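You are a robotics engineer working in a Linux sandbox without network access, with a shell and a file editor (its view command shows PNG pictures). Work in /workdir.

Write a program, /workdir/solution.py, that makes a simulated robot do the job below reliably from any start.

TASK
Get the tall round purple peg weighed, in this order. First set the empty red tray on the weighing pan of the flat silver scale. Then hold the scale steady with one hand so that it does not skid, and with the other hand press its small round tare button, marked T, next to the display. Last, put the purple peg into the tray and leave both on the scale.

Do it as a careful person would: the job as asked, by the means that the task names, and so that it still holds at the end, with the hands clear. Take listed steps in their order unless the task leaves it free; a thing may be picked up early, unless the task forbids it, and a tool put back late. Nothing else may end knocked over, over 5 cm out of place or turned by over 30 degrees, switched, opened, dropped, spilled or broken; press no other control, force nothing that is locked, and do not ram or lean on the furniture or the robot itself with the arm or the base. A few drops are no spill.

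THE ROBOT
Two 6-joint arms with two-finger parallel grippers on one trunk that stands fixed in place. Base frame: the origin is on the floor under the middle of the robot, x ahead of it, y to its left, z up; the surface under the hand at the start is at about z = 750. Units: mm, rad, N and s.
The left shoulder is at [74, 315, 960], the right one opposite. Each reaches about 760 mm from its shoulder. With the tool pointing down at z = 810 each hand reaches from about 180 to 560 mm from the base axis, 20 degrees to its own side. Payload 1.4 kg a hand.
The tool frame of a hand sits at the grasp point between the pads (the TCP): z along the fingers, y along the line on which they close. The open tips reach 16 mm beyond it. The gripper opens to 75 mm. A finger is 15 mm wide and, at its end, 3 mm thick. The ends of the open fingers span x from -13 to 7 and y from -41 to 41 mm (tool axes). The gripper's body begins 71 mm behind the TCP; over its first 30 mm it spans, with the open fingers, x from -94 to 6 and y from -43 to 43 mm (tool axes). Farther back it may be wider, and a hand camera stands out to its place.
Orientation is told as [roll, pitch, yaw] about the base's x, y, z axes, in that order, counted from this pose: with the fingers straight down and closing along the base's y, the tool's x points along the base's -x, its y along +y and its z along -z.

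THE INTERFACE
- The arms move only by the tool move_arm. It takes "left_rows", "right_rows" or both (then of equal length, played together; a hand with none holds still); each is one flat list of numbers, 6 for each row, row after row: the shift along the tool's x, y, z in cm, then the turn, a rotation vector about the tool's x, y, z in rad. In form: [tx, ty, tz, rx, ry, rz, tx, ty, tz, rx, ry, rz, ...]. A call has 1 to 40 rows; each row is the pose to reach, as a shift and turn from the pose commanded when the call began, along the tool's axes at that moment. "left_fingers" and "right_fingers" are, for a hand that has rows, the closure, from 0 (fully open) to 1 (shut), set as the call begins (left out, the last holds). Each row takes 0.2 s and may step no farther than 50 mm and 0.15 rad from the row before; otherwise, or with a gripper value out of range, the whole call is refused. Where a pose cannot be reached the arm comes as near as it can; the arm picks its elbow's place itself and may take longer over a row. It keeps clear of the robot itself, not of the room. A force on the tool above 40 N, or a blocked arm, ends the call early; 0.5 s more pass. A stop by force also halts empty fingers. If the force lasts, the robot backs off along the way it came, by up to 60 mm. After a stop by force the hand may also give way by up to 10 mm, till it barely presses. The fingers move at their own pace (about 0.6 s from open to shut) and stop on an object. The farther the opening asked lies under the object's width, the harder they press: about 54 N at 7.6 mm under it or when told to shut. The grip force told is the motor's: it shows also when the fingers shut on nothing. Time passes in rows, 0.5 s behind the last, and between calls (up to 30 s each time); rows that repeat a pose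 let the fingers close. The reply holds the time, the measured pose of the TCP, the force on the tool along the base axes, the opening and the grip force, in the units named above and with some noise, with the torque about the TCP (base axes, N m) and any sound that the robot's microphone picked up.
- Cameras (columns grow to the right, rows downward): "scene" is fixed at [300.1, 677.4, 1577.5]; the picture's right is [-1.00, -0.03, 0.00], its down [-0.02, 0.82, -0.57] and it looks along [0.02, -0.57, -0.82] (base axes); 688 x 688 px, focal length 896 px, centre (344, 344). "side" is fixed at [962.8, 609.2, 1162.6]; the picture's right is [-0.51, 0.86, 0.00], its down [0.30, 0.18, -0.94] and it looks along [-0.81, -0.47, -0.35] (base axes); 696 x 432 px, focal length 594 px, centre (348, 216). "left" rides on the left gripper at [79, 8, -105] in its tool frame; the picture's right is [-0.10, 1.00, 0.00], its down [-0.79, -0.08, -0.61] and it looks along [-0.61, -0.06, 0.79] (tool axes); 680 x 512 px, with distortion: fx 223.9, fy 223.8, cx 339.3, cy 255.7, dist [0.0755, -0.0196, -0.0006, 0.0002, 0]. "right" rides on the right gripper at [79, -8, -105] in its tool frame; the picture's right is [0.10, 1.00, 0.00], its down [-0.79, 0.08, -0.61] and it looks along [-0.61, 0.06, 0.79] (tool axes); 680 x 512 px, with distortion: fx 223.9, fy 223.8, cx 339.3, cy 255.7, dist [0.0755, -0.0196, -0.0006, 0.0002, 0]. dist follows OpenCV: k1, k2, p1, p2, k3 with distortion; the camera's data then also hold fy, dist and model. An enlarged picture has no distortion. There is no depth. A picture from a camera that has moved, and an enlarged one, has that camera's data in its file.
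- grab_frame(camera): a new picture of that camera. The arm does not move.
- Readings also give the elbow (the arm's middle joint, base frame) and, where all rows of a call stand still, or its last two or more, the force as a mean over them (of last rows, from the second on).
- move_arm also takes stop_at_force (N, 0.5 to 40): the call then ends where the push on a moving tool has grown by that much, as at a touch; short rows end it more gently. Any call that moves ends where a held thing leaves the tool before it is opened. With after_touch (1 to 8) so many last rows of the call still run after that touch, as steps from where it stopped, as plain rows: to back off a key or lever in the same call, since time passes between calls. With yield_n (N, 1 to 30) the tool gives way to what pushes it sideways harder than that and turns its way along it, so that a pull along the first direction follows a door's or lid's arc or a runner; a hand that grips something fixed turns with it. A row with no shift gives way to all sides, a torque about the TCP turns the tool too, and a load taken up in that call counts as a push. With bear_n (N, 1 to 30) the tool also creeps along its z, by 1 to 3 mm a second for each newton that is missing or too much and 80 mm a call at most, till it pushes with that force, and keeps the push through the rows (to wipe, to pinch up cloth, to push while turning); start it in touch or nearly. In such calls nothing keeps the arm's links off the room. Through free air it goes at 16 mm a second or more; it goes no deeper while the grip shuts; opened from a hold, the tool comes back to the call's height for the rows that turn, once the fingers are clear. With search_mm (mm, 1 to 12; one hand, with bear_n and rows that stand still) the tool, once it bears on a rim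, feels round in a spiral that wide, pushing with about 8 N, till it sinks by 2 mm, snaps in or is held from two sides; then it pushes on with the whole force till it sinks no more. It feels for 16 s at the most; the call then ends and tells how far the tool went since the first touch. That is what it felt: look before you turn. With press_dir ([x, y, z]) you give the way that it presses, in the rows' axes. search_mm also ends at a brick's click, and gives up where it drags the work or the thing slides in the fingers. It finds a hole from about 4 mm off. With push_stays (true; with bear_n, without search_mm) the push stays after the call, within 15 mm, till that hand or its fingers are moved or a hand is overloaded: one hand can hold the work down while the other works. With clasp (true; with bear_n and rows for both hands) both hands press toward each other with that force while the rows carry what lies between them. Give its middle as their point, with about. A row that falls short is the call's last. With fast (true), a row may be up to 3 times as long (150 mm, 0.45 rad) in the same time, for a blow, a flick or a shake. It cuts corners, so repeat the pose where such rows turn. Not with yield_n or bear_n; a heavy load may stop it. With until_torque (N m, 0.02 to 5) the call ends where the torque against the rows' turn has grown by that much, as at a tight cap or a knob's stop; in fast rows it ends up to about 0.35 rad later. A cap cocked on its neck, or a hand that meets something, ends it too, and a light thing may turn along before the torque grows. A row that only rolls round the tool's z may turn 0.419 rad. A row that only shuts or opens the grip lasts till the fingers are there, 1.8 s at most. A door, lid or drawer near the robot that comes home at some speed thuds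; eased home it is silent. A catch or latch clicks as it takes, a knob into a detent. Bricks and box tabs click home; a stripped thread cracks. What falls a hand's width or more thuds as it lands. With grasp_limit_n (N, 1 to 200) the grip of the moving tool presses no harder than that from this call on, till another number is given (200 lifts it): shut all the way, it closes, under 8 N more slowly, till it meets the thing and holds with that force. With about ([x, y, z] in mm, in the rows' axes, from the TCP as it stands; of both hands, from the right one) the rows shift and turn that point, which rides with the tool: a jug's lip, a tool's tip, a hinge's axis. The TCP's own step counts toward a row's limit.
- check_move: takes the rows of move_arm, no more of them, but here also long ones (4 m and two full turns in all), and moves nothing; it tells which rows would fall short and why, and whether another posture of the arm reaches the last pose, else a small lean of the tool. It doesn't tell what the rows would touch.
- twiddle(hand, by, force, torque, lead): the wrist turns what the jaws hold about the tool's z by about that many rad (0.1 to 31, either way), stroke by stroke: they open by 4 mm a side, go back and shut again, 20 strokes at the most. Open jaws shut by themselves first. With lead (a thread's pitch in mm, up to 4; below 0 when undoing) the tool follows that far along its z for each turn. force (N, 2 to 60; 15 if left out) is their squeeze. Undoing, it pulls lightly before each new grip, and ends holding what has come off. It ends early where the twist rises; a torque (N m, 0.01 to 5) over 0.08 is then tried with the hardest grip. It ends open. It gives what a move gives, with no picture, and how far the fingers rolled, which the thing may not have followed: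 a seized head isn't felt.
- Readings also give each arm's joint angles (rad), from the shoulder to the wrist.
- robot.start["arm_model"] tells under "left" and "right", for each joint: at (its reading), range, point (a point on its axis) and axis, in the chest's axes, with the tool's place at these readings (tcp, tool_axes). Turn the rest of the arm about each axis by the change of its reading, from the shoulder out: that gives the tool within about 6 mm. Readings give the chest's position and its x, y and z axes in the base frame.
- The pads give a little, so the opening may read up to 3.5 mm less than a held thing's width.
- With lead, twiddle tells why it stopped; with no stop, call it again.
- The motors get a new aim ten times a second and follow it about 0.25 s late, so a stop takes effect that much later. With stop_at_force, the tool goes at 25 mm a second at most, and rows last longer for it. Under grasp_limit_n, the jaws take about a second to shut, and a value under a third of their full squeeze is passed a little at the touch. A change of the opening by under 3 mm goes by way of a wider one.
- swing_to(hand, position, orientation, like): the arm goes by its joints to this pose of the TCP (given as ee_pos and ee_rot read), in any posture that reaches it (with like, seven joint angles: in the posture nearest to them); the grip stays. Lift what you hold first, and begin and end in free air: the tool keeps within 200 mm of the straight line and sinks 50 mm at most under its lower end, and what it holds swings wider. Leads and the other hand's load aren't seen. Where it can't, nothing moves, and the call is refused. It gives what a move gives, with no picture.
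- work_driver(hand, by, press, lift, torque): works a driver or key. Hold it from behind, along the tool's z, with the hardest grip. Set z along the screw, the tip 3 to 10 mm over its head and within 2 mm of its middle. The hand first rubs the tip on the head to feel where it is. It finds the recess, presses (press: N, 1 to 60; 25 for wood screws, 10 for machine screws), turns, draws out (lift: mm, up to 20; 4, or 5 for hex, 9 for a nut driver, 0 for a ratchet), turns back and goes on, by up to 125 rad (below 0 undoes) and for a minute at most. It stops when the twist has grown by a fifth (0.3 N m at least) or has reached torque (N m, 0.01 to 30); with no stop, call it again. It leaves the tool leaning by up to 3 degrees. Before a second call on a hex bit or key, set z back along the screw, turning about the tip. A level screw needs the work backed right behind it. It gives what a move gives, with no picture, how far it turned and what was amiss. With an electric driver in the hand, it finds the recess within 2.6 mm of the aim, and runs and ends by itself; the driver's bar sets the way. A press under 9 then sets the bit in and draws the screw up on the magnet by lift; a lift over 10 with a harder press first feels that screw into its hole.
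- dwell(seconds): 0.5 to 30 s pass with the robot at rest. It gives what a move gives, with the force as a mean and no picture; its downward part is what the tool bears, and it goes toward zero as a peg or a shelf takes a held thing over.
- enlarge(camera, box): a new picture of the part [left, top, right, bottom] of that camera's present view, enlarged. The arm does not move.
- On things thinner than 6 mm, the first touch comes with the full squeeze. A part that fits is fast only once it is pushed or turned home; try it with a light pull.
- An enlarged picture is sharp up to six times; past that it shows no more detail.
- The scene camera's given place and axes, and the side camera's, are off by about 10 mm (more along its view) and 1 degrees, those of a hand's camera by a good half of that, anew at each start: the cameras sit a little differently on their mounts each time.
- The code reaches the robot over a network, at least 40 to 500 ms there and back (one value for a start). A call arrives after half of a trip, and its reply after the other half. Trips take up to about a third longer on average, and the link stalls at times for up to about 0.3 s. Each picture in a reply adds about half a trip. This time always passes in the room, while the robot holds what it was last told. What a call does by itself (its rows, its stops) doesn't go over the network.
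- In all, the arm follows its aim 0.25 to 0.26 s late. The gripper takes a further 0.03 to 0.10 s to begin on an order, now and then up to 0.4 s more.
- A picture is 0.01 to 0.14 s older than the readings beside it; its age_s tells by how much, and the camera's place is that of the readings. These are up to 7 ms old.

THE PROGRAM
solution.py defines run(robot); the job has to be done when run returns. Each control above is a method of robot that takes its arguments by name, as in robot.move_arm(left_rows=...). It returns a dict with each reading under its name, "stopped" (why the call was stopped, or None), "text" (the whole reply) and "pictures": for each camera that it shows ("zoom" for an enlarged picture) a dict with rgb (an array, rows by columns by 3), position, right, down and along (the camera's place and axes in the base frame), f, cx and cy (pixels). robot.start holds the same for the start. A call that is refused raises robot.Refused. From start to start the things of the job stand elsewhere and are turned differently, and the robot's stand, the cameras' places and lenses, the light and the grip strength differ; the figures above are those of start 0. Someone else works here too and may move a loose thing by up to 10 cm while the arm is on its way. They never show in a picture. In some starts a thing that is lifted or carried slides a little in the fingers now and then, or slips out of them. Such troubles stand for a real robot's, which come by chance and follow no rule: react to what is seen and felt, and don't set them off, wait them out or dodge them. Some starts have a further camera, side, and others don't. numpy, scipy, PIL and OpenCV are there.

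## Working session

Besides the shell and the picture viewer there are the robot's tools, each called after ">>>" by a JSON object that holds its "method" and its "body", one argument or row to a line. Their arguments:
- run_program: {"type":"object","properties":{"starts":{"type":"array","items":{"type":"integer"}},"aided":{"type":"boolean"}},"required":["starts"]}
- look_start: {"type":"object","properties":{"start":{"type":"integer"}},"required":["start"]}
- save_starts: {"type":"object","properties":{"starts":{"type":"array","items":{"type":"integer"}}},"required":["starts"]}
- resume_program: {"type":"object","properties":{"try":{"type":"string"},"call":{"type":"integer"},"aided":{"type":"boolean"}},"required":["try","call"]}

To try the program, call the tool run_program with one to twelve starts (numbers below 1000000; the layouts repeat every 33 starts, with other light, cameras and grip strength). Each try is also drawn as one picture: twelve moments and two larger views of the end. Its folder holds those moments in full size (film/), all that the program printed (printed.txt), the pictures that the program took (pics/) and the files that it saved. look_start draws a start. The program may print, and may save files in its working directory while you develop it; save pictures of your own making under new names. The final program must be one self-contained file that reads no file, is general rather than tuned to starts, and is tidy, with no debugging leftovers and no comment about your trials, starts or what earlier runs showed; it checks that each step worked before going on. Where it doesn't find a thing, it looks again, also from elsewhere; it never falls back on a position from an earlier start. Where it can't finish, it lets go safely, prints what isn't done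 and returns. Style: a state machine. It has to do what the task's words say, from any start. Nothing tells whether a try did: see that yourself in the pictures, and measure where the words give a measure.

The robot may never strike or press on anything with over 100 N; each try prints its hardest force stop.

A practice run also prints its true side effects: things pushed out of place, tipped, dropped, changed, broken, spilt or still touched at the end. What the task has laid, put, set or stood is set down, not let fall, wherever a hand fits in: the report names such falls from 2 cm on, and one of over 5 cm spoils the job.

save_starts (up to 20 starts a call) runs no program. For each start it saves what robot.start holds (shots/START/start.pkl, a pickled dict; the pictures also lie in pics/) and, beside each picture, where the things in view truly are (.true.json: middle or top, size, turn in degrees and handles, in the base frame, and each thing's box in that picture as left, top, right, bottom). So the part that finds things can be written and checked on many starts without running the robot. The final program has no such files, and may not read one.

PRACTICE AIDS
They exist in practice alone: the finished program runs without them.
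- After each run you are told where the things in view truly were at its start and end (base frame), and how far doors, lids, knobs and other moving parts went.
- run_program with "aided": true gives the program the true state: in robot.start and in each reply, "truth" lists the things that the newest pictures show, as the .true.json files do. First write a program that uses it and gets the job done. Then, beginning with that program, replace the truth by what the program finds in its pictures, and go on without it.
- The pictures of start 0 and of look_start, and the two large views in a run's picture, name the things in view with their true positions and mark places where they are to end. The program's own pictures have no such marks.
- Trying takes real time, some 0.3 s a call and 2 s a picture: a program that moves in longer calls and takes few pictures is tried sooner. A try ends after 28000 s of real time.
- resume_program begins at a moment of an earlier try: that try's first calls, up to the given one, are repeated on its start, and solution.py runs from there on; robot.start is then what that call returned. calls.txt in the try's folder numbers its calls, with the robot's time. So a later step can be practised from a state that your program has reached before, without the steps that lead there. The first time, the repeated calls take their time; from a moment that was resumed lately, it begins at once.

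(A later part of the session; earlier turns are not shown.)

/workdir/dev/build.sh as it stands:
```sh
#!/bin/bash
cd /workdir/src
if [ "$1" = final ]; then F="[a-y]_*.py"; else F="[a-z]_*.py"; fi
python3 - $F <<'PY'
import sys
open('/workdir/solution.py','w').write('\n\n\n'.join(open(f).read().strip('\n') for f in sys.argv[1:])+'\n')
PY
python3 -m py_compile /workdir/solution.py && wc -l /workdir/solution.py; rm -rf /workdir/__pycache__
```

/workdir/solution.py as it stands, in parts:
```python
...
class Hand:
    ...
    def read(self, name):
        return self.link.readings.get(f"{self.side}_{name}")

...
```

```bash
cd /workdir; cat src/e_plan.py src/f_sight.py
```

```text
# ---------------------------------------------------------------------------- planning

GRIP_HEIGHT = {"tray": 23.0, "standing": 50.0, "lying": 19.0}       # of the TCP over the floor
TRAY_OPENING, PEG_OPENING = 42.0, 64.0
CARRY_LIFT = 28.0                       # of a tray over the pan
PEG_LIFT = TRAY_SIZE[2] + 14            # of the peg over the tray's floor
HOLD_AT = (-60.0, -86.0)                # bare housing beside the display, opposite the button
HOVER = 7.0

Box = namedtuple("Box", "pose size")
FIXTURES = [Box(shift(500, 0, TABLE_Z - 50), (1200, 2000, 50)),     # the table
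            Box(shift(0, 0, TABLE_Z), (2 * STAND_FRONT + 10, 1000, STAND_TOP + 8 - TABLE_Z)),
            Box(shift(60, 300, 850), (90, 90, 150)), Box(shift(60, -300, 850), (90, 90, 150))]
UNREACHABLE, REGRIP_COST = 100.0, 20.0


def hand_balls(tool, opening):
    """The fingers (without their tips), body and camera of a hand as balls: x, y, z, radius."""
    fingers = [(x, side * (opening / 2 + y), z, radius) for side in (1, -1) for x, y, z, radius in
               ((0, 2, -4, 7), (-18, 2, -4, 4), (-3, 5, -25, 11), (-30, 4, -20, 7),
                (-8, 13, -48, 15), (-45, 10, -45, 13))]
    body = [(x, y, z, 20) for x in (-74, -44, -14) for y in (-32, 0, 32) for z in (-78, -105)]
    balls = np.array(fingers + body + [(-44, 0, -160, 52), (35, 0, -118, 15), (92, 0, -118, 27)])
    return np.c_[apply(tool, balls[:, :3]), balls[:, 3]]


def clearance(balls, boxes):
    gaps = []
    for box in boxes:
        local = np.abs(apply(inv(box.pose), balls[:, :3]) - [0, 0, box.size[2] / 2])
        gaps.append(norm(np.maximum(local - np.divide(box.size, 2), 0), axis=1) - balls[:, 3])
    return np.min(gaps)


def strain(hand, tool, lift, opening, boxes):
    """How awkward it is to work at a pose and rise from it by `lift`.

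    It is zero with room for the joints and the hand, at a pose unlike those that failed."""
    margin = min(hand.margin(tool), hand.margin(shift(z=lift) @ tool))
    if margin < JOINT_MARGIN:
        return UNREACHABLE
    gap = clearance(hand_balls(tool, opening), FIXTURES + boxes)
    if gap < 1:
        return UNREACHABLE
    likeness = sum(np.exp(-((aim - tool)[:3] ** 2).sum(axis=0) @ [5, 5, 5, 1e-4]) for aim in hand.failed_aims)
    return 3 * max(0.3 - margin, 0) + max(15 - gap, 0) / 7 + 1.5 * likeness


def blindness(hand, tool, point):
    """How nearly the robot's stand hides a point from the hand's camera as it comes in."""
    eyes = apply(tool, hand.mount[:3, 3] - [[0, 0, 0], [0, 0, 80]])
    slope = (np.maximum(STAND_FRONT - eyes[:, 0], 0) / np.maximum(eyes[:, 2] - STAND_TOP, 1)).max()
    room = point[0] - STAND_FRONT - slope * (STAND_TOP - point[2])
    return UNREACHABLE if room < 0 else max(35 - room, 0) / 10


def cheapest(options, what):
    """The best of these (cost, choice) pairs."""
    cost, choice = min(options, key=lambda option: option[0], default=(UNREACHABLE, None))
    if cost >= UNREACHABLE:
        raise Setback(f"there is no way to {what}")
    return choice


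def cheapest_grip(options, spots_of, what):
    """The best of these (cost, (hand, grip)) pairs, counting the best way to set the thing down."""
    totals = []
    for cost, choice in sorted(options, key=lambda option: option[0]):
        if cost >= min((total for total, _ in totals), default=UNREACHABLE):
            break
        totals.append((cost + min([REGRIP_COST] + [onward for onward, _ in spots_of(*choice)]), choice))
    return cheapest(totals, what)


def tray_spots(hand, load, scale, boxes):
    """(cost, pose in the scale's frame) for the ways to set the held tray on the pan."""
    for half, skew, (x, y) in product((0, np.pi), (0, -0.12, 0.12), ((0, 0), (-7, -4), (7, -4))):
        spot = shift(PAN_AT[0] + x, PAN_AT[1] + y, SCALE_SIZE[2]) @ turn(z=half + skew)
        tool = scale @ spot @ inv(load)
        hides_display = (inv(scale) @ tool)[1, 3] > PAN_AT[1] + 30
        yield (8 * abs(skew) + abs(x) / 7 + 2.5 * hides_display
               + strain(hand, tool, CARRY_LIFT, TRAY_OPENING / 2, boxes)
               + min(blindness(hand, tool, button_of(scale)), 3)), spot


def tray_grips(hand, tray, boxes):
    """(cost, tool pose in the tray's frame) for the ways to take the tray by a wall."""
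    for wall, way, pitch in product(range(4), (0, np.pi), np.arange(-2, 6) * 0.15):
        depth = TRAY_SIZE[1 - wall % 2] / 2 - TRAY_WALL
        grip = (turn(z=wall * np.pi / 2) @ shift(0, -depth, GRIP_HEIGHT["tray"]) @ turn(x=TRAY_DRAFT)
                @ tool_at((0, 0, 0), way, 0, pitch))
        tool = tray @ grip
        beyond = max(norm(tool[:2, 3]) - norm(tray[:2, 3]), 0)          # other things stand there
        yield (1.5 * (wall % 2) + beyond / 40 + 2 * (pitch - 0.1) ** 2
               + strain(hand, tool, SCALE_SIZE[2] + CARRY_LIFT, TRAY_OPENING, boxes)
               + blindness(hand, tool, tray[:3, 3])), grip


def peg_grips(hand, peg, boxes):
    """(cost, tool pose in the peg's frame) for the ways to take the peg across its axis."""
    if is_standing(peg):
        place, yaws = peg[:3, 3] + [0, 0, GRIP_HEIGHT["standing"]], np.arange(24) * np.pi / 12
    else:
        place = peg_middle(peg) + [0, 0, GRIP_HEIGHT["lying"] - PEG_RADIUS]
        yaws = np.arctan2(peg[1, 2], peg[0, 2]) + np.array([0, np.pi])
    for yaw, pitch in product(yaws, np.arange(-4, 7) * 0.15):
        tool = tool_at(place, yaw, 0, pitch)
        yield (0.2 * abs(wrap(yaw - hand.arm.heading(tool))) + 2 * (pitch - 0.1) ** 2
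               + strain(hand, tool, SCALE_SIZE[2] + PEG_LIFT, PEG_OPENING, boxes)
               + blindness(hand, tool, place - [0, 0, 25])), inv(peg) @ tool


def peg_spots(hand, tool, load, tray, boxes):
    """(cost, pose in the tray's frame) for the ways to set down the peg that this tool holds."""
    rest = resting_peg(tool @ load, 0, 0, 0)
    for x, yaw in product((0, -25, 25), np.arange(-8, 8) * np.pi / 8):
        goal = shift(*apply(tray, [x, 0, TRAY_WALL])) @ turn(z=yaw) @ rest
        there = goal @ inv(load)
        yield (abs(x) / 25 + 0.2 * abs(yaw) + strain(hand, there, PEG_LIFT, PEG_OPENING, boxes)
               + blindness(hand, there, tray[:3, 3] - [50, 0, 0])), inv(tray) @ goal


def table_spots(hand, near, boxes):
    """(cost, pose) for the free places on the table at which the hand can put its load."""
    held, kind = hand.tool @ hand.load, hand.holds
    rest = turn(z=yaw_of(held)) if kind is TRAY else resting_peg(held, 0, 0, 0)
    for x, y, yaw in product(range(260, 541, 40), range(-280, 401, 40), (0, -0.6, 0.6)):
        spot = shift(x, y, TABLE_Z) @ turn(z=yaw) @ rest
        tool, rim = spot @ inv(hand.load), apply(spot, kind.corners)
        if clearance(np.c_[rim, np.zeros(len(rim))], boxes) > 35:
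            yield (norm(spot[:2, 3] - near) / 100 + abs(yaw)
                   + strain(hand, tool, SCALE_SIZE[2] + PEG_LIFT, PEG_OPENING, boxes)), spot


def fingertip_poses(hand, scale, point, boxes):
    """(cost, tool pose in the scale's frame) for the ways to put the shut fingers on a point."""
    for twist, roll, pitch in product((0, -0.35, 0.35, -0.7, 0.7, -1.1, 1.1),
                                      (0, 0.15, 0.3, 0.45, 0.6), np.arange(-4, 5) * 0.15):
        aim = tool_at(point, np.pi / 2 + twist, -hand.outward * roll, pitch) @ shift(z=-TIP_Z)
        yield (0.6 * abs(twist) + 4 * (roll - 0.2) ** 2 + 3 * pitch ** 2
               + strain(hand, scale @ aim, 30 + HOVER, 0, boxes)
               + blindness(hand, scale @ aim, button_of(scale))), aim


def two_hand_poses(holder, presser, scale, boxes):
    """(cost, (hold, press)) for pairs of poses at which the two hands keep apart."""
    lists = []
    for hand, point in ((holder, (*HOLD_AT, SCALE_SIZE[2])), (presser, (*BUTTON_AT, BUTTON_TOP))):
        best = sorted(fingertip_poses(hand, scale, point, boxes), key=lambda option: option[0])[:60]
        lists.append([(cost, aim, hand_balls(aim, 0)) for cost, aim in best])
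    for (cost, hold, first), (other_cost, press, second) in product(*lists):
        gap = (norm(first[:, None, :3] - second[:, :3], axis=2) - first[:, 3:] - second[:, 3]).min()
        if gap > 25:
            yield cost + other_cost + max(60 - gap, 0) / 20, (hold, press)

# ---------------------------------------------------------------------------- what is where

NEAR = 340.0                            # from this distance a hand's camera measures exactly


def middle_of(kind, pose):
    return apply(pose, [0, 0, kind.size[2] / 2])


def lies_within(pose, size, point, inset=0.0):
    return (np.abs(apply(inv(pose), point)[..., :2]) < np.divide(size[:2], 2) - inset).all(axis=-1)


class Sight:
    """The cameras, and the poses of the things as last seen."""

    def __init__(self, link, hands):
        self.link, self.hands = link, {hand.side: hand for hand in hands}
        self.cameras = list(self.hands) + [c for c in link.robot.start["pictures"] if c not in self.hands]
        self.poses = {}

    def __getitem__(self, kind):
        return self.poses[kind.name]

    def __setitem__(self, kind, pose):
        self.poses[kind.name] = pose

    def loose(self):
        return [kind for kind in (SCALE, TRAY, PEG)
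                if all(hand.holds is not kind for hand in self.hands.values())]

    def boxes(self, but=None):
        return [Box(self[kind], kind.size) for kind in self.loose() if kind is not but]

    def view(self, camera, box=None):
        view = (self.hands[camera].view(box) if camera in self.hands
                else View(self.link.picture(camera, box)))
        view.source = camera
        hide_stand(view)
        for hand in self.hands.values():
            hide_hand(view, hand.tool, hand.opening)
        return view

    def enlarged(self, view, kind, pose):
        """A new view of just that thing."""
        pixels, size = view.project(apply(pose, kind.corners)), view.hidden.shape[::-1]
        middle = (pixels.min(axis=0) + pixels.max(axis=0)) / 2
        half = np.maximum(np.ptp(pixels, axis=0) * 0.6 + 20, np.divide(size, 10))
        corner = np.clip(middle - half, 0, np.subtract(size, 80))
        return self.view(view.source, [*corner, *np.clip(middle + half, corner + 80, size)])

    def floor_under(self, kind, pose):
        middle = middle_of(kind, pose)
        floor = TABLE_Z
        if kind is not SCALE and lies_within(self[SCALE], SCALE_SIZE, middle, -kind.size[1] / 4):
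            floor += SCALE_SIZE[2]
        if kind is PEG and lies_within(self[TRAY], TRAY_SIZE, middle):
            floor += TRAY_WALL
        return floor

    def may_lean(self, tray):
        """Whether the tray may rest partly on the scale and partly on the table."""
        touches = lies_within(self[SCALE], SCALE_SIZE, apply(tray, TRAY_CORNERS)).any()
        return touches and lean_of(tray) > 0.07 and not lies_within(self[SCALE], SCALE_SIZE, tray[:3, 3], 20)

    def note(self, view, kind, pose, learn=False):
        """Keep a pose, brought to rest on its floor.  A near one may correct the hand."""
        eye, middle, floor = view.camera[:3, 3], middle_of(kind, pose), self.floor_under(kind, pose)
        near = view.source in self.hands and norm(middle - eye) < NEAR
        if near and kind is TRAY and self.may_lean(pose):
            self[kind] = pose
        elif near and kind is PEG:
            self[kind] = resting_peg(pose, *middle[:2], floor)
            self[kind][2, 3] += np.clip(middle[2] - peg_middle(self[kind])[2], -12, 12)
        elif near and learn:
            hand = self.hands[view.source]
            self[kind] = hand.learn(pose, floor)
            view.camera, view.pivot = hand.tool @ hand.mount, hand.tool[:3, 3]
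        else:
            height = PEG_RADIUS if kind is PEG and not is_standing(pose) else kind.size[2] / 2
            x, y, _ = view.on_plane(view.project(middle), floor + height)[0]
            self[kind] = (resting_peg(pose, x, y, floor) if kind is PEG
                          else shift(x, y, floor) @ turn(z=yaw_of(pose)))

    def search(self, kinds):
        """Look for these things with every camera; return those that none shows."""
        views, missing = [self.view(camera) for camera in self.cameras], []
        for kind in kinds:
            last_seen = self.poses.get(kind.name)
            matches = [(view, recognise(view, kind) or last_seen is not None
                        and recognise(view, kind, last_seen)) for view in views]
            matches = [(view, match) for view, match in matches if match]
            matches.sort(key=lambda m: -m[1].quality - 0.3 * m[0].pixels_per_mm(m[1].pose[:3, 3]))
            for view, match in matches if not missing else []:
                view = self.enlarged(view, kind, match.pose)
                match = best_match(view, kind, [match.pose])
                if match:
                    self.note(view, kind, match.pose)
                    break
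            else:
                missing.append(kind)
        return missing

    def measure_load(self, view, hand):
        """See how the load sits in the fingers; it may have slid or swivelled there."""
        view = view.but(camera=hand.mount, spread=LOAD_SPREAD, pivot=np.zeros(3))
        guesses = (turn(y=angle) @ shift(z=slide) @ hand.load
                   for slide in (0, 15) for angle in (0, -0.25, 0.25, -0.5, 0.5))
        match = best_match(view, hand.holds, guesses)
        if match:
            hand.seat_load(match.pose)
        return match is not None

    def measure(self, view, kind, levelled=False):
        """Update a pose from a hand's view.  Unless that is levelled already, the thing does it."""
        match = recognise(view.but(spread=LEVELLED_SPREAD) if levelled else view, kind, self[kind])
        if match:
            before = self[kind]
            riders = [k for k in self.loose() if kind is SCALE and self.is_on_scale(k)]
            self.note(view, kind, match.pose, learn=not levelled)
            if kind is PEG:                             # its spin about its own axis does not show
                self[PEG] = self[PEG] @ turn(z=-yaw_of(inv(before) @ self[PEG]))
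            for rider in riders:
                self[rider] = self[kind] @ inv(before) @ self[rider]
        return match is not None

    def look(self, hand, kinds):
        """Measure these things anew with a hand's camera, and the peg if it shows close by."""
        view = self.view(hand.side)
        if hand.holds:
            self.measure_load(view, hand)
        for kind in kinds:
            if not self.measure(view, kind, levelled=kind is not kinds[0]):
                raise Setback(f"the {hand.side} hand does not see the {kind.name}")
        if all(kind is not PEG for kind in (*kinds, hand.holds)):
            match = recognise(view, PEG, self[PEG])
            if match and match.quality >= SURE and norm(match.pose[:3, 3] - view.camera[:3, 3]) < NEAR:
                self.note(view, PEG, match.pose)

    def track(self, hand, kind):
        before = self[kind]
        self.look(hand, [kind])
        axis = 2 if kind is PEG else 0
        if (norm(middle_of(kind, self[kind]) - middle_of(kind, before)) > 40
                or before[:3, axis] @ self[kind][:3, axis] < np.cos(0.25)):
            raise Moved(f"the {kind.name} is somewhere else")

    def digits(self, hand):
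        """How many digits the scale shows to this hand or else to another camera, or None."""
        for camera in sorted(self.cameras, key=lambda c: c != hand.side):
            view = self.view(camera)
            match = recognise(view, SCALE, self[SCALE])
            if match and view.pixels_per_mm(match.pose[:3, 3]) < 1.5:
                view = self.enlarged(view, SCALE, match.pose)
                match = best_match(view, SCALE, [match.pose])
            count = count_digits(view, match.pose) if match else None
            if count:
                return count
        return None

    def is_on_scale(self, kind):
        return kind is not SCALE and lies_within(self[SCALE], SCALE_SIZE, middle_of(kind, self[kind]), 10)

    def tray_is_on_pan(self):
        tray = inv(self[SCALE]) @ self[TRAY]
        return norm(tray[:2, 3] - PAN_AT) < 18 and abs(wrap(yaw_of(tray), np.pi)) < 0.25

    def peg_is_in_tray(self):
        return lies_within(self[TRAY], TRAY_SIZE, peg_middle(self[PEG]), PEG_RADIUS / 2)
```

```bash
cd /workdir; cat src/g_job.py; cat src/z_dev.py; cat dev/drop_tail.py
```

```text
# ---------------------------------------------------------------------------- the job

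# Places of a hand as x, y (toward its own side), z and pitch.  It rests at the first.
LOOKOUTS = [(300, 330, 950, 0.15), (380, 130, 980, 0.25), (450, 300, 960, 0.45), (230, 200, 990, 0.0)]
HOLD_FORCE, PRESS_FORCES, TOUCH_FORCE, GUARD_FORCE = 9, (5, 8, 12, 16), 2, 18
GRIP_WIDTHS = {"tray": (0.7, 9.0), "peg": (22.0, 32.0)}
MAX_VISITS, MAX_PLACINGS = 12, 4         # to a state; with one grip


class Job:
    """The state machine.  Each state does a step, checks it and returns the next state."""

    def __init__(self, robot):
        self.link = Link(robot)
        self.left, self.right = self.hands = [Hand(self.link, side) for side in ("left", "right")]
        self.sight = Sight(self.link, self.hands)
        self.active = self.left
        self.lifted_at, self.placings, self.fallen = None, 0, set()
        self.held_at, self.press_pose, self.presses, self.clicked = None, None, 0, False
        self.tray_set = self.tared = self.peg_set = False

    def run(self):
        state, visits = self.prepare, Counter()
        while state is not None:
            visits[state] += 1
            if visits[state] > MAX_VISITS:
                return self.give_up()
            self.left.aim = self.right.aim = None
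            try:
                state = state()
            except Moved as change:
                print(f"{state.__name__}: {change}")
                state = state if state in (self.grasp_tray, self.set_tray, self.grasp_peg) else self.recover
            except Setback as setback:
                print(f"{state.__name__}: {setback}")
                if self.active.aim is not None:
                    self.active.failed_aims.append(self.active.aim)
                state = self.recover

    # ---- moves that the states share

    def go_to_lookout(self, hand, lookout):
        x, y, z, pitch = lookout
        goal = tool_at((x, hand.outward * y, z), pitch=pitch)
        if norm(goal[:3, 3] - hand.tool[:3, 3]) > 30:
            hand.travel(goal)
        hand.set_opening(FULL_OPENING)

    def park(self, hand):
        self.go_to_lookout(hand, LOOKOUTS[0])

    def work_with(self, hand):
        self.active = hand
        self.park(self.right if hand is self.left else self.left)

    def check_grip(self, hand):
        least, most = GRIP_WIDTHS[hand.holds.name]
        if not least < hand.opening < most:
            name, hand.holds = hand.holds.name, None
            self.fallen.add(name)
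            raise Setback(f"the {name} is not in the fingers, which read {hand.opening:.1f} mm")

    def close_in(self, hand, kind, goal_at, stops):
        """Go to a goal near a thing by stops (distance, tolerance), looking again at each."""
        for distance, tolerance in stops:
            for _ in range(4):
                hand.aim = goal_at(0)
                if clearance(hand_balls(hand.aim, hand.opening), self.sight.boxes(but=kind)) < -3:
                    raise Moved("something has come in the way")
                guard = GUARD_FORCE if distance < 20 else None
                hand.move_to(hand.within_reach(goal_at(distance)), max(tolerance, 5), guard)
                if hand.holds:
                    self.check_grip(hand)
                self.sight.track(hand, kind)
                miss = hand.tool[:3, 3] - goal_at(distance)[:3, 3]
                if norm(miss * [1, 1, 0.7]) < tolerance:
                    break
            if norm(miss) > 2 * tolerance:
                raise Setback(f"the {hand.side} hand stays {norm(miss):.0f} mm off its aim")

    def reach_for(self, hand, kind, aim, opening, stops):
        """Bring the empty hand along its own axis to a pose given in the frame of a thing."""
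        def goal_at(distance):
            return self.sight[kind] @ aim @ shift(z=-distance)

        hand.travel(goal_at(stops[0][0]))
        hand.set_opening(opening)
        self.close_in(hand, kind, goal_at, stops)

    def lift_load(self, hand, height):
        """Raise the load till its lowest point is that far over the scale's top."""
        for _ in range(2):
            lowest = apply(hand.tool @ hand.load, hand.holds.corners)[:, 2].min()
            missing = TABLE_Z + SCALE_SIZE[2] + height - lowest
            if missing < 6:
                return
            hand.move_to(hand.within_reach(shift(z=missing) @ hand.tool), 7)
            self.check_grip(hand)
            if not self.sight.measure_load(self.sight.view(hand.side), hand):
                raise Setback(f"the {hand.holds.name} is not seen in the fingers")

    def take(self, hand, kind, grip, lift):
        seen = inv(hand.tool) @ self.sight[kind]
        hand.set_opening(0)
        hand.holds, hand.load = kind, inv(grip)
        hand.seat_load(seen)
        self.check_grip(hand)
        self.lifted_at, self.placings = shift(z=SCALE_SIZE[2] + lift) @ hand.tool, 0
        self.lift_load(hand, lift)

    def let_go(self, hand, spot):
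        """Lower the load the last bit onto its spot, open the fingers and draw back."""
        for force in (TOUCH_FORCE, 2 * TOUCH_FORCE):
            hand.bear_down(force, 6)
            self.check_grip(hand)
            height = (hand.tool @ hand.load)[2, 3] - spot[2, 3]
            if height < 4:
                break
        if height > 9:
            raise Setback(f"the {hand.holds.name} stops {height:.0f} mm over its place")
        hand.set_opening(hand.opening + 32)
        self.fallen.discard(hand.holds.name)
        self.sight[hand.holds], hand.holds = spot, None
        hand.withdraw(60)

    def set_down(self, hand, base, spot, lift):
        """Carry the load to a spot given in the frame of a thing, and leave it there."""
        def goal_at(height):
            return shift(z=height) @ self.sight[base] @ spot @ inv(hand.load)

        lift += 20 * self.placings                      # each new try looks from higher up
        self.placings += 1
        self.close_in(hand, base, goal_at, ((lift, 9), (HOVER, 5)))
        self.let_go(hand, self.sight[base] @ spot)

    # ---- states

    def prepare(self):
        for hand in self.hands:
            self.park(hand)
        for hand in self.hands:
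            for lookout in LOOKOUTS:
                if not hand.calibrated:
                    self.go_to_lookout(hand, lookout)
                    hand.calibrate()
            self.park(hand)
        return self.survey

    def recover(self):
        """Get the hands clear after a setback."""
        for hand in (self.right, self.left):
            if hand.holds:
                self.check_grip(hand)
            else:
                if hand.opening > 0.7 and hand.read("grasp_force") > 10:
                    hand.set_opening(min(hand.opening + 25, FULL_OPENING))
                hand.climb()
                hand.set_opening(FULL_OPENING)
        return self.survey if all(hand.calibrated for hand in self.hands) else self.prepare

    def survey(self):
        """Find all three things, from other places if need be, and see what is to do."""
        missing = self.sight.search(self.sight.loose())
        for lookout in LOOKOUTS:
            if missing:
                for hand in self.hands:
                    if not hand.holds:
                        self.go_to_lookout(hand, lookout)
                    elif lookout is LOOKOUTS[1]:
                        hand.move_to(shift(z=self.lifted_at[2, 3] - hand.tool[2, 3]) @ hand.tool, 10)
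                        hand.move_to(self.lifted_at, 20)
                missing = self.sight.search(missing)
        if missing:
            raise Setback(f"no camera shows the {missing[0].name}")
        if self.active.holds:
            return self.set_tray if self.active.holds is TRAY else self.set_peg
        return self.inspect if self.sight.is_on_scale(TRAY) else self.grasp_tray

    def grasp_tray(self):
        self.tray_set = False
        tray, scale, boxes = self.sight[TRAY], self.sight[SCALE], self.sight.boxes(but=TRAY)
        hand, grip = cheapest_grip(
            [(cost + (hand is self.right), (hand, grip))
             for hand in self.hands for cost, grip in tray_grips(hand, tray, boxes)],
            lambda hand, grip: tray_spots(hand, inv(grip), scale, boxes), "take the tray")
        self.work_with(hand)
        self.reach_for(hand, TRAY, grip, TRAY_OPENING, ((110, 25), (45, 6), (0, 4)))
        self.take(hand, TRAY, grip, CARRY_LIFT)
        return self.set_tray

    def set_tray(self):
        hand = self.active
        self.work_with(hand)
        self.lift_load(hand, CARRY_LIFT)
        options = list(tray_spots(hand, hand.load, self.sight[SCALE], self.sight.boxes()))
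        if self.placings >= MAX_PLACINGS or all(cost >= UNREACHABLE for cost, _ in options):
            return self.put_back
        self.set_down(hand, SCALE, cheapest(options, "reach the pan"), CARRY_LIFT)
        return self.inspect

    def put_back(self):
        """Leave the load on the table near the scale, to take it anew with another grip."""
        hand = self.active
        lift = CARRY_LIFT if hand.holds is TRAY else PEG_LIFT
        spot = cheapest(table_spots(hand, self.sight[SCALE][:2, 3], self.sight.boxes()),
                        f"put the {hand.holds.name} down")
        self.lift_load(hand, lift)
        hand.move_to(shift(z=SCALE_SIZE[2] + lift) @ spot @ inv(hand.load), 8)
        hand.move_to(shift(z=HOVER) @ spot @ inv(hand.load), 5, GUARD_FORCE)
        self.let_go(hand, spot)
        return self.recover

    def inspect(self):
        """Look at the scale from close by, and go on with the first step that is not done.

        What has fallen into its place is set down anew, if the fingers can get at it."""
        hand, scale = self.active, self.sight[SCALE]
        self.work_with(hand)
        hand.travel(scale @ tool_at((-10 * hand.outward, -25, 150), np.pi / 2))
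        hand.set_opening(FULL_OPENING)
        self.sight.look(hand, [SCALE, TRAY, PEG] if self.sight.is_on_scale(PEG) else [SCALE, TRAY])
        self.tray_set = self.sight.tray_is_on_pan()
        if not self.tray_set or TRAY.name in self.fallen:
            return self.grasp_tray
        if not self.tared:
            return self.hold_scale
        self.peg_set = self.sight.peg_is_in_tray()
        if not self.peg_set or PEG.name in self.fallen and is_standing(self.sight[PEG]):
            return self.grasp_peg
        return self.finish

    def hold_scale(self):
        self.work_with(self.left)
        hold, self.press_pose = cheapest(
            two_hand_poses(self.left, self.right, self.sight[SCALE], self.sight.boxes(but=SCALE)),
            "get both hands to the scale")
        self.reach_for(self.left, SCALE, shift(z=HOVER) @ hold, 0, ((80, 25), (30, 8), (0, 5)))
        self.left.bear_down(HOLD_FORCE, 10, push_stays=True)
        self.held_at = self.left.tool[:3, 3]
        tip = apply(inv(self.sight[SCALE]) @ self.left.tool, [0, 0, TIP_Z])
        if not self.scale_is_held() or abs(tip[2] - SCALE_SIZE[2]) > 10:
            raise Setback("the left hand does not bear on the scale")
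        return self.press_tare

    def scale_is_held(self):
        """Whether the left hand still presses, has not sunk, and has its fingertips on the scale."""
        drift, tip = self.left.tool[:3, 3] - self.held_at, apply(self.left.tool, [0, 0, TIP_Z])
        return (self.left.read("still pressing with") is not None and norm(drift * [1, 1, 3]) < 25
                and lies_within(self.sight[SCALE], SCALE_SIZE, tip, -8))

    def press_tare(self):
        hand = self.active = self.right
        self.reach_for(hand, SCALE, shift(z=HOVER) @ self.press_pose, 0, ((80, 25), (30, 5), (0, 3)))
        if not self.scale_is_held():
            raise Setback("the scale is no longer held")
        force = PRESS_FORCES[min(self.presses, len(PRESS_FORCES) - 1)]
        self.presses += 1
        self.clicked = "click" in str(hand.bear_down(force, 9).get("heard"))
        hand.withdraw(45)
        self.link.call("dwell", seconds=1.0)
        self.left.withdraw(45)
        return self.check_tare

    def check_tare(self):
        for _ in range(3):
            digits = self.sight.digits(self.right)
            self.tared = digits == 1 or digits is None and self.clicked
            if self.tared:
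                return self.grasp_peg
            self.link.call("dwell", seconds=1.5)
        raise Setback("the scale does not show zero")

    def grasp_peg(self):
        self.peg_set = False
        peg, tray, boxes = self.sight[PEG], self.sight[TRAY], self.sight.boxes(but=PEG)
        scale_box = [Box(self.sight[SCALE], SCALE_SIZE)]
        hand, grip = cheapest_grip(
            [(cost + (hand is self.left), (hand, grip))
             for hand in self.hands for cost, grip in peg_grips(hand, peg, boxes)],
            lambda hand, grip: peg_spots(hand, peg @ grip, inv(grip), tray, scale_box), "take the peg")
        self.work_with(hand)
        self.reach_for(hand, PEG, grip, PEG_OPENING, ((110, 25), (55, 5), (0, 3.5)))
        self.take(hand, PEG, grip, PEG_LIFT)
        return self.set_peg

    def set_peg(self):
        hand = self.active
        self.work_with(hand)
        self.lift_load(hand, PEG_LIFT)
        options = list(peg_spots(hand, hand.tool, hand.load, self.sight[TRAY], self.sight.boxes(but=TRAY)))
        if self.placings >= MAX_PLACINGS or all(cost >= UNREACHABLE for cost, _ in options):
            return self.put_back
        self.set_down(hand, TRAY, cheapest(options, "reach the tray"), PEG_LIFT)
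        return self.inspect

    def finish(self):
        if self.sight.digits(self.active) == 1:
            raise Setback("the scale shows no weight for the peg")
        for hand in self.hands:
            self.park(hand)
        print("Done: the peg is in the tray on the tared scale.")

    def give_up(self):
        """Set down what is held, clear the hands and tell what is not done."""
        def lower_and_open():
            if self.active.holds:
                self.active.bear_down(TOUCH_FORCE, 30)
                self.active.holds = None

        steps = [self.put_back] if self.active.holds else []
        for step in steps + [lower_and_open, self.recover]:
            try:
                step()
            except Setback as setback:
                print(f"{step.__name__}: {setback}")
        undone = [name for name, done in (("setting the tray on the pan", self.tray_set),
                                          ("taring the scale", self.tared),
                                          ("putting the peg into the tray", self.peg_set)) if not done]
        print("Not done: " + ", ".join(undone or ["confirming the weight"]) + ".")


def run(robot):
    Job(robot).run()


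# ---- development only
import pickle as _pickle, traceback as _tb, time as _time
np.set_printoptions(precision=2, suppress=True, linewidth=200)
class _Rec:
    def __init__(s, robot):
        s.r=robot; s.start=robot.start; s.Refused=robot.Refused; s.log=[('start',{},s.pack(robot.start))]
    def pack(s, rep):
        rep=dict(rep)
        if rep.get('pictures'):
            rep['pictures']={k:{**p,'rgb':cv2.imencode('.png',p['rgb'])[1]} for k,p in rep['pictures'].items()}
        return rep
    def __getattr__(s, name):
        def f(**k):
            try: rep=getattr(s.r,name)(**k)
            except s.r.Refused as e:
                s.log.append((name,k,str(e))); raise
            s.log.append((name,k,s.pack(rep))); return rep
        return f
def run(robot):
    rec=_Rec(robot)
    try:
        Job(rec).run()
    except Exception:
        print(_tb.format_exc()[-700:])
    print('calls',len(rec.log),'cpu',round(_time.process_time()))
    _pickle.dump(rec.log,open('log.pkl','wb'))


# ---- drop injection (practice only)
class _Drop:
    def __init__(s, robot):
        s.r=robot; s.start=robot.start; s.Refused=robot.Refused; s.done=set(); s.J=None
        rng=np.random.default_rng(int(abs(robot.start['left_ee_pos'][0]*10+robot.start['right_ee_pos'][1]*1000)))
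        s.frac={k:rng.choice(FRACS[k]) for k in('tray','peg')}
    def __getattr__(s,name):
        def f(**k):
            h=s.J.active if s.J else None
            if name=='move_arm' and h.holds and h.holds.name not in s.done and h.side+'_rows' in k and s.frac[h.holds.name]>=0:
                rows=np.reshape(k[h.side+'_rows'],(-1,6))
                if norm(rows[-1,:3])>11:
                    s.done.add(h.holds.name); fr=s.frac[h.holds.name]
                    n=int(np.argmax(norm(rows[:,:3],axis=1)>=fr*norm(rows[-1,:3])-1e-6))+1
                    s.r.move_arm(**{h.side+'_rows':rows[:n].ravel().tolist()})
                    s.r.move_arm(**{h.side+'_rows':[0]*18,h.side+'_fingers':0.3})
                    rep=dict(s.r.move_arm(**{h.side+'_rows':[0]*24,h.side+'_fingers':1.0}))
                    print('INJECTED drop',h.holds.name,fr,rep[h.side+'_grip_width'])
                    rep['stopped']='what the hand held has left it'; return rep
            return getattr(s.r,name)(**k)
        return f
FRACS={'tray':[0.1,0.45,0.55,0.65,0.75,1.0],'peg':[0.1,0.4,0.55,0.7,0.85,1.0]}
def run(robot):
    d=_Drop(robot); rec=_Rec(d)
    try:
        d.J=Job(rec); d.J.run()
    except Exception:
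        print(_tb.format_exc()[-700:])
    print('calls',len(rec.log),'cpu',round(_time.process_time()))
    _pickle.dump(rec.log,open('log.pkl','wb'))
```

```bash
cd /workdir; dev/build.sh final; python3 - <<'E'
import ast,re,collections
src=open('solution.py').read()
t=ast.parse(src)
words=collections.Counter(re.findall(r'[A-Za-z_]\w*',src))
defs=set()
for n in ast.walk(t):
    if isinstance(n,(ast.FunctionDef,ast.ClassDef)): defs.add(n.name)
    if isinstance(n,ast.Name) and isinstance(n.ctx,ast.Store): defs.add(n.id)
    if isinstance(n,ast.Attribute) and isinstance(n.ctx,ast.Store): defs.add(n.attr)
    if isinstance(n,ast.alias): defs.add(n.asname or n.name)
    if isinstance(n,ast.arg): defs.add(n.arg)
print('once:',[d for d in defs if words[d]<2])
# unused locals / args
for f in ast.walk(t):
    if isinstance(f,ast.FunctionDef):
        st={n.id for n in ast.walk(f) if isinstance(n,ast.Name) and isinstance(n.ctx,ast.Store)}|{a.arg for a in f.args.args}
        ld={n.id for n in ast.walk(f) if isinstance(n,ast.Name) and isinstance(n.ctx,ast.Load)}
        u=[x for x in st-ld if not x.startswith('_') and x!='self']
        if u: print(f.name,u)
# attributes stored, never loaded
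sa={n.attr for n in ast.walk(t) if isinstance(n,ast.Attribute) and isinstance(n.ctx,ast.Store)}
la={n.attr for n in ast.walk(t) if isinstance(n,ast.Attribute) and isinstance(n.ctx,ast.Load)}
print('attrs',sa-la)
for i,l in enumerate(src.split('\n'),1):
    if len(l)>100: print(i,len(l),l.strip()[:70])
E
cat dev/sub.py; ls; ls tries 2>/dev/null | tail -12
```

```text
1467 /workdir/solution.py
once: ['__getitem__', '_floors', '_view', 'PAN_SIZE', '__setitem__', '_pose']
attrs set()
273 103 return (view.project(apply(posed(x), data[:, :3])) * data[:, 3:5]).sum
278 102 weights = data[:, 6] / (1 + (miss / max(0.7, softness * reach)) ** 2) 
319 108 return [Edge(*outline(view, pose, TRAY_CORNERS[TRAY_CORNERS[:, 2] > 20
343 103 edges.append(Edge(*along_line(contour[::side], 1.5, closed=False), vie
385 103 rows, columns = np.nonzero((darkness >= cv2.dilate(darkness, np.ones((
463 101 return max(shares[0], 0.9 * max(shares)) if fit.support[0] > 0.25 and 
480 105 SCALE = Kind("scale", SCALE_SIZE, ring(*SCALE_SIZE[:2], 20, SCALE_SIZE
484 102 PEG = Kind("peg", (2 * PEG_RADIUS, 2 * PEG_RADIUS, PEG_LENGTH), PEG_CO
526 104 if ray[2] > 0.3 * norm(ray) and (expected is None or norm((guess - exp
535 107 confirms = expected is not None and norm(apply(match.pose - expected, 
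549 103 ground = cv2.morphologyEx(grey, cv2.MORPH_CLOSE, np.ones((1, 27)), bor
615 107 self.low, self.high = np.sort(self.angles(tool) + play * [mirror, 1, 1
628 104 bend = np.arccos(np.clip((abs(span) ** 2 - upper ** 2 - fore ** 2) / (
631 104 -np.arcsin(np.clip(local[1, 2], -1, 1)), np.arctan2(local[1, 0], local
638 105 slopes = np.stack([self.angles(tool @ motion(x)) - self.angles(tool) f
702 103 """Move the load toward a pose seen, as far as sliding and swivelling 
736 102 return self.link.call("move_arm", **{f"{self.side}_rows": np.ravel(row
756 101 rows = np.stack([np.interp(marks, effort, column) for column in np.tra
761 101 """Go to a pose.  With a guard force the move is slow, and ends where 
862 110 likeness = sum(np.exp(-((aim - tool)[:3] ** 2).sum(axis=0) @ [5, 5, 5,
888 104 totals.append((cost + min([REGRIP_COST] + [onward for onward, _ in spo
907 101 grip = (turn(z=wall * np.pi / 2) @ shift(0, -depth, GRIP_HEIGHT["tray"
992 106 self.cameras = list(self.hands) + [c for c in link.robot.start["pictur
1037 109 return touches and lean_of(tray) > 0.07 and not lies_within(self[SCALE
1110 103 if match and match.quality >= SURE and norm(match.pose[:3, 3] - view.c
1135 106 return kind is not SCALE and lies_within(self[SCALE], SCALE_SIZE, midd
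1148 102 LOOKOUTS = [(300, 330, 950, 0.15), (380, 130, 980, 0.25), (450, 300, 9
1177 108 state = state if state in (self.grasp_tray, self.set_tray, self.grasp_
1314 101 hand.move_to(shift(z=self.lifted_at[2, 3] - hand.tool[2, 3]) @ hand.to
1390 101 """Whether the left hand still presses, has not sunk, and has its fing
1397 101 self.reach_for(hand, SCALE, shift(z=HOVER) @ self.press_pose, 0, ((80,
1424 103 lambda hand, grip: peg_spots(hand, peg @ grip, inv(grip), tray, scale_
1434 107 options = list(peg_spots(hand, hand.tool, hand.load, self.sight[TRAY],
1462 103 ("putting the peg into the tray", self.peg_set)) if not done]
def sub(f,*pairs):
    f='/workdir/src/'+f; s=open(f).read()
    for a,b in zip(pairs[::2],pairs[1::2]):
        assert a in s,(f,a)
        s=s.replace(a,b)
    open(f,'w').write(s)
dev
old
pics
runs
shots
solution.py
src
start0
```

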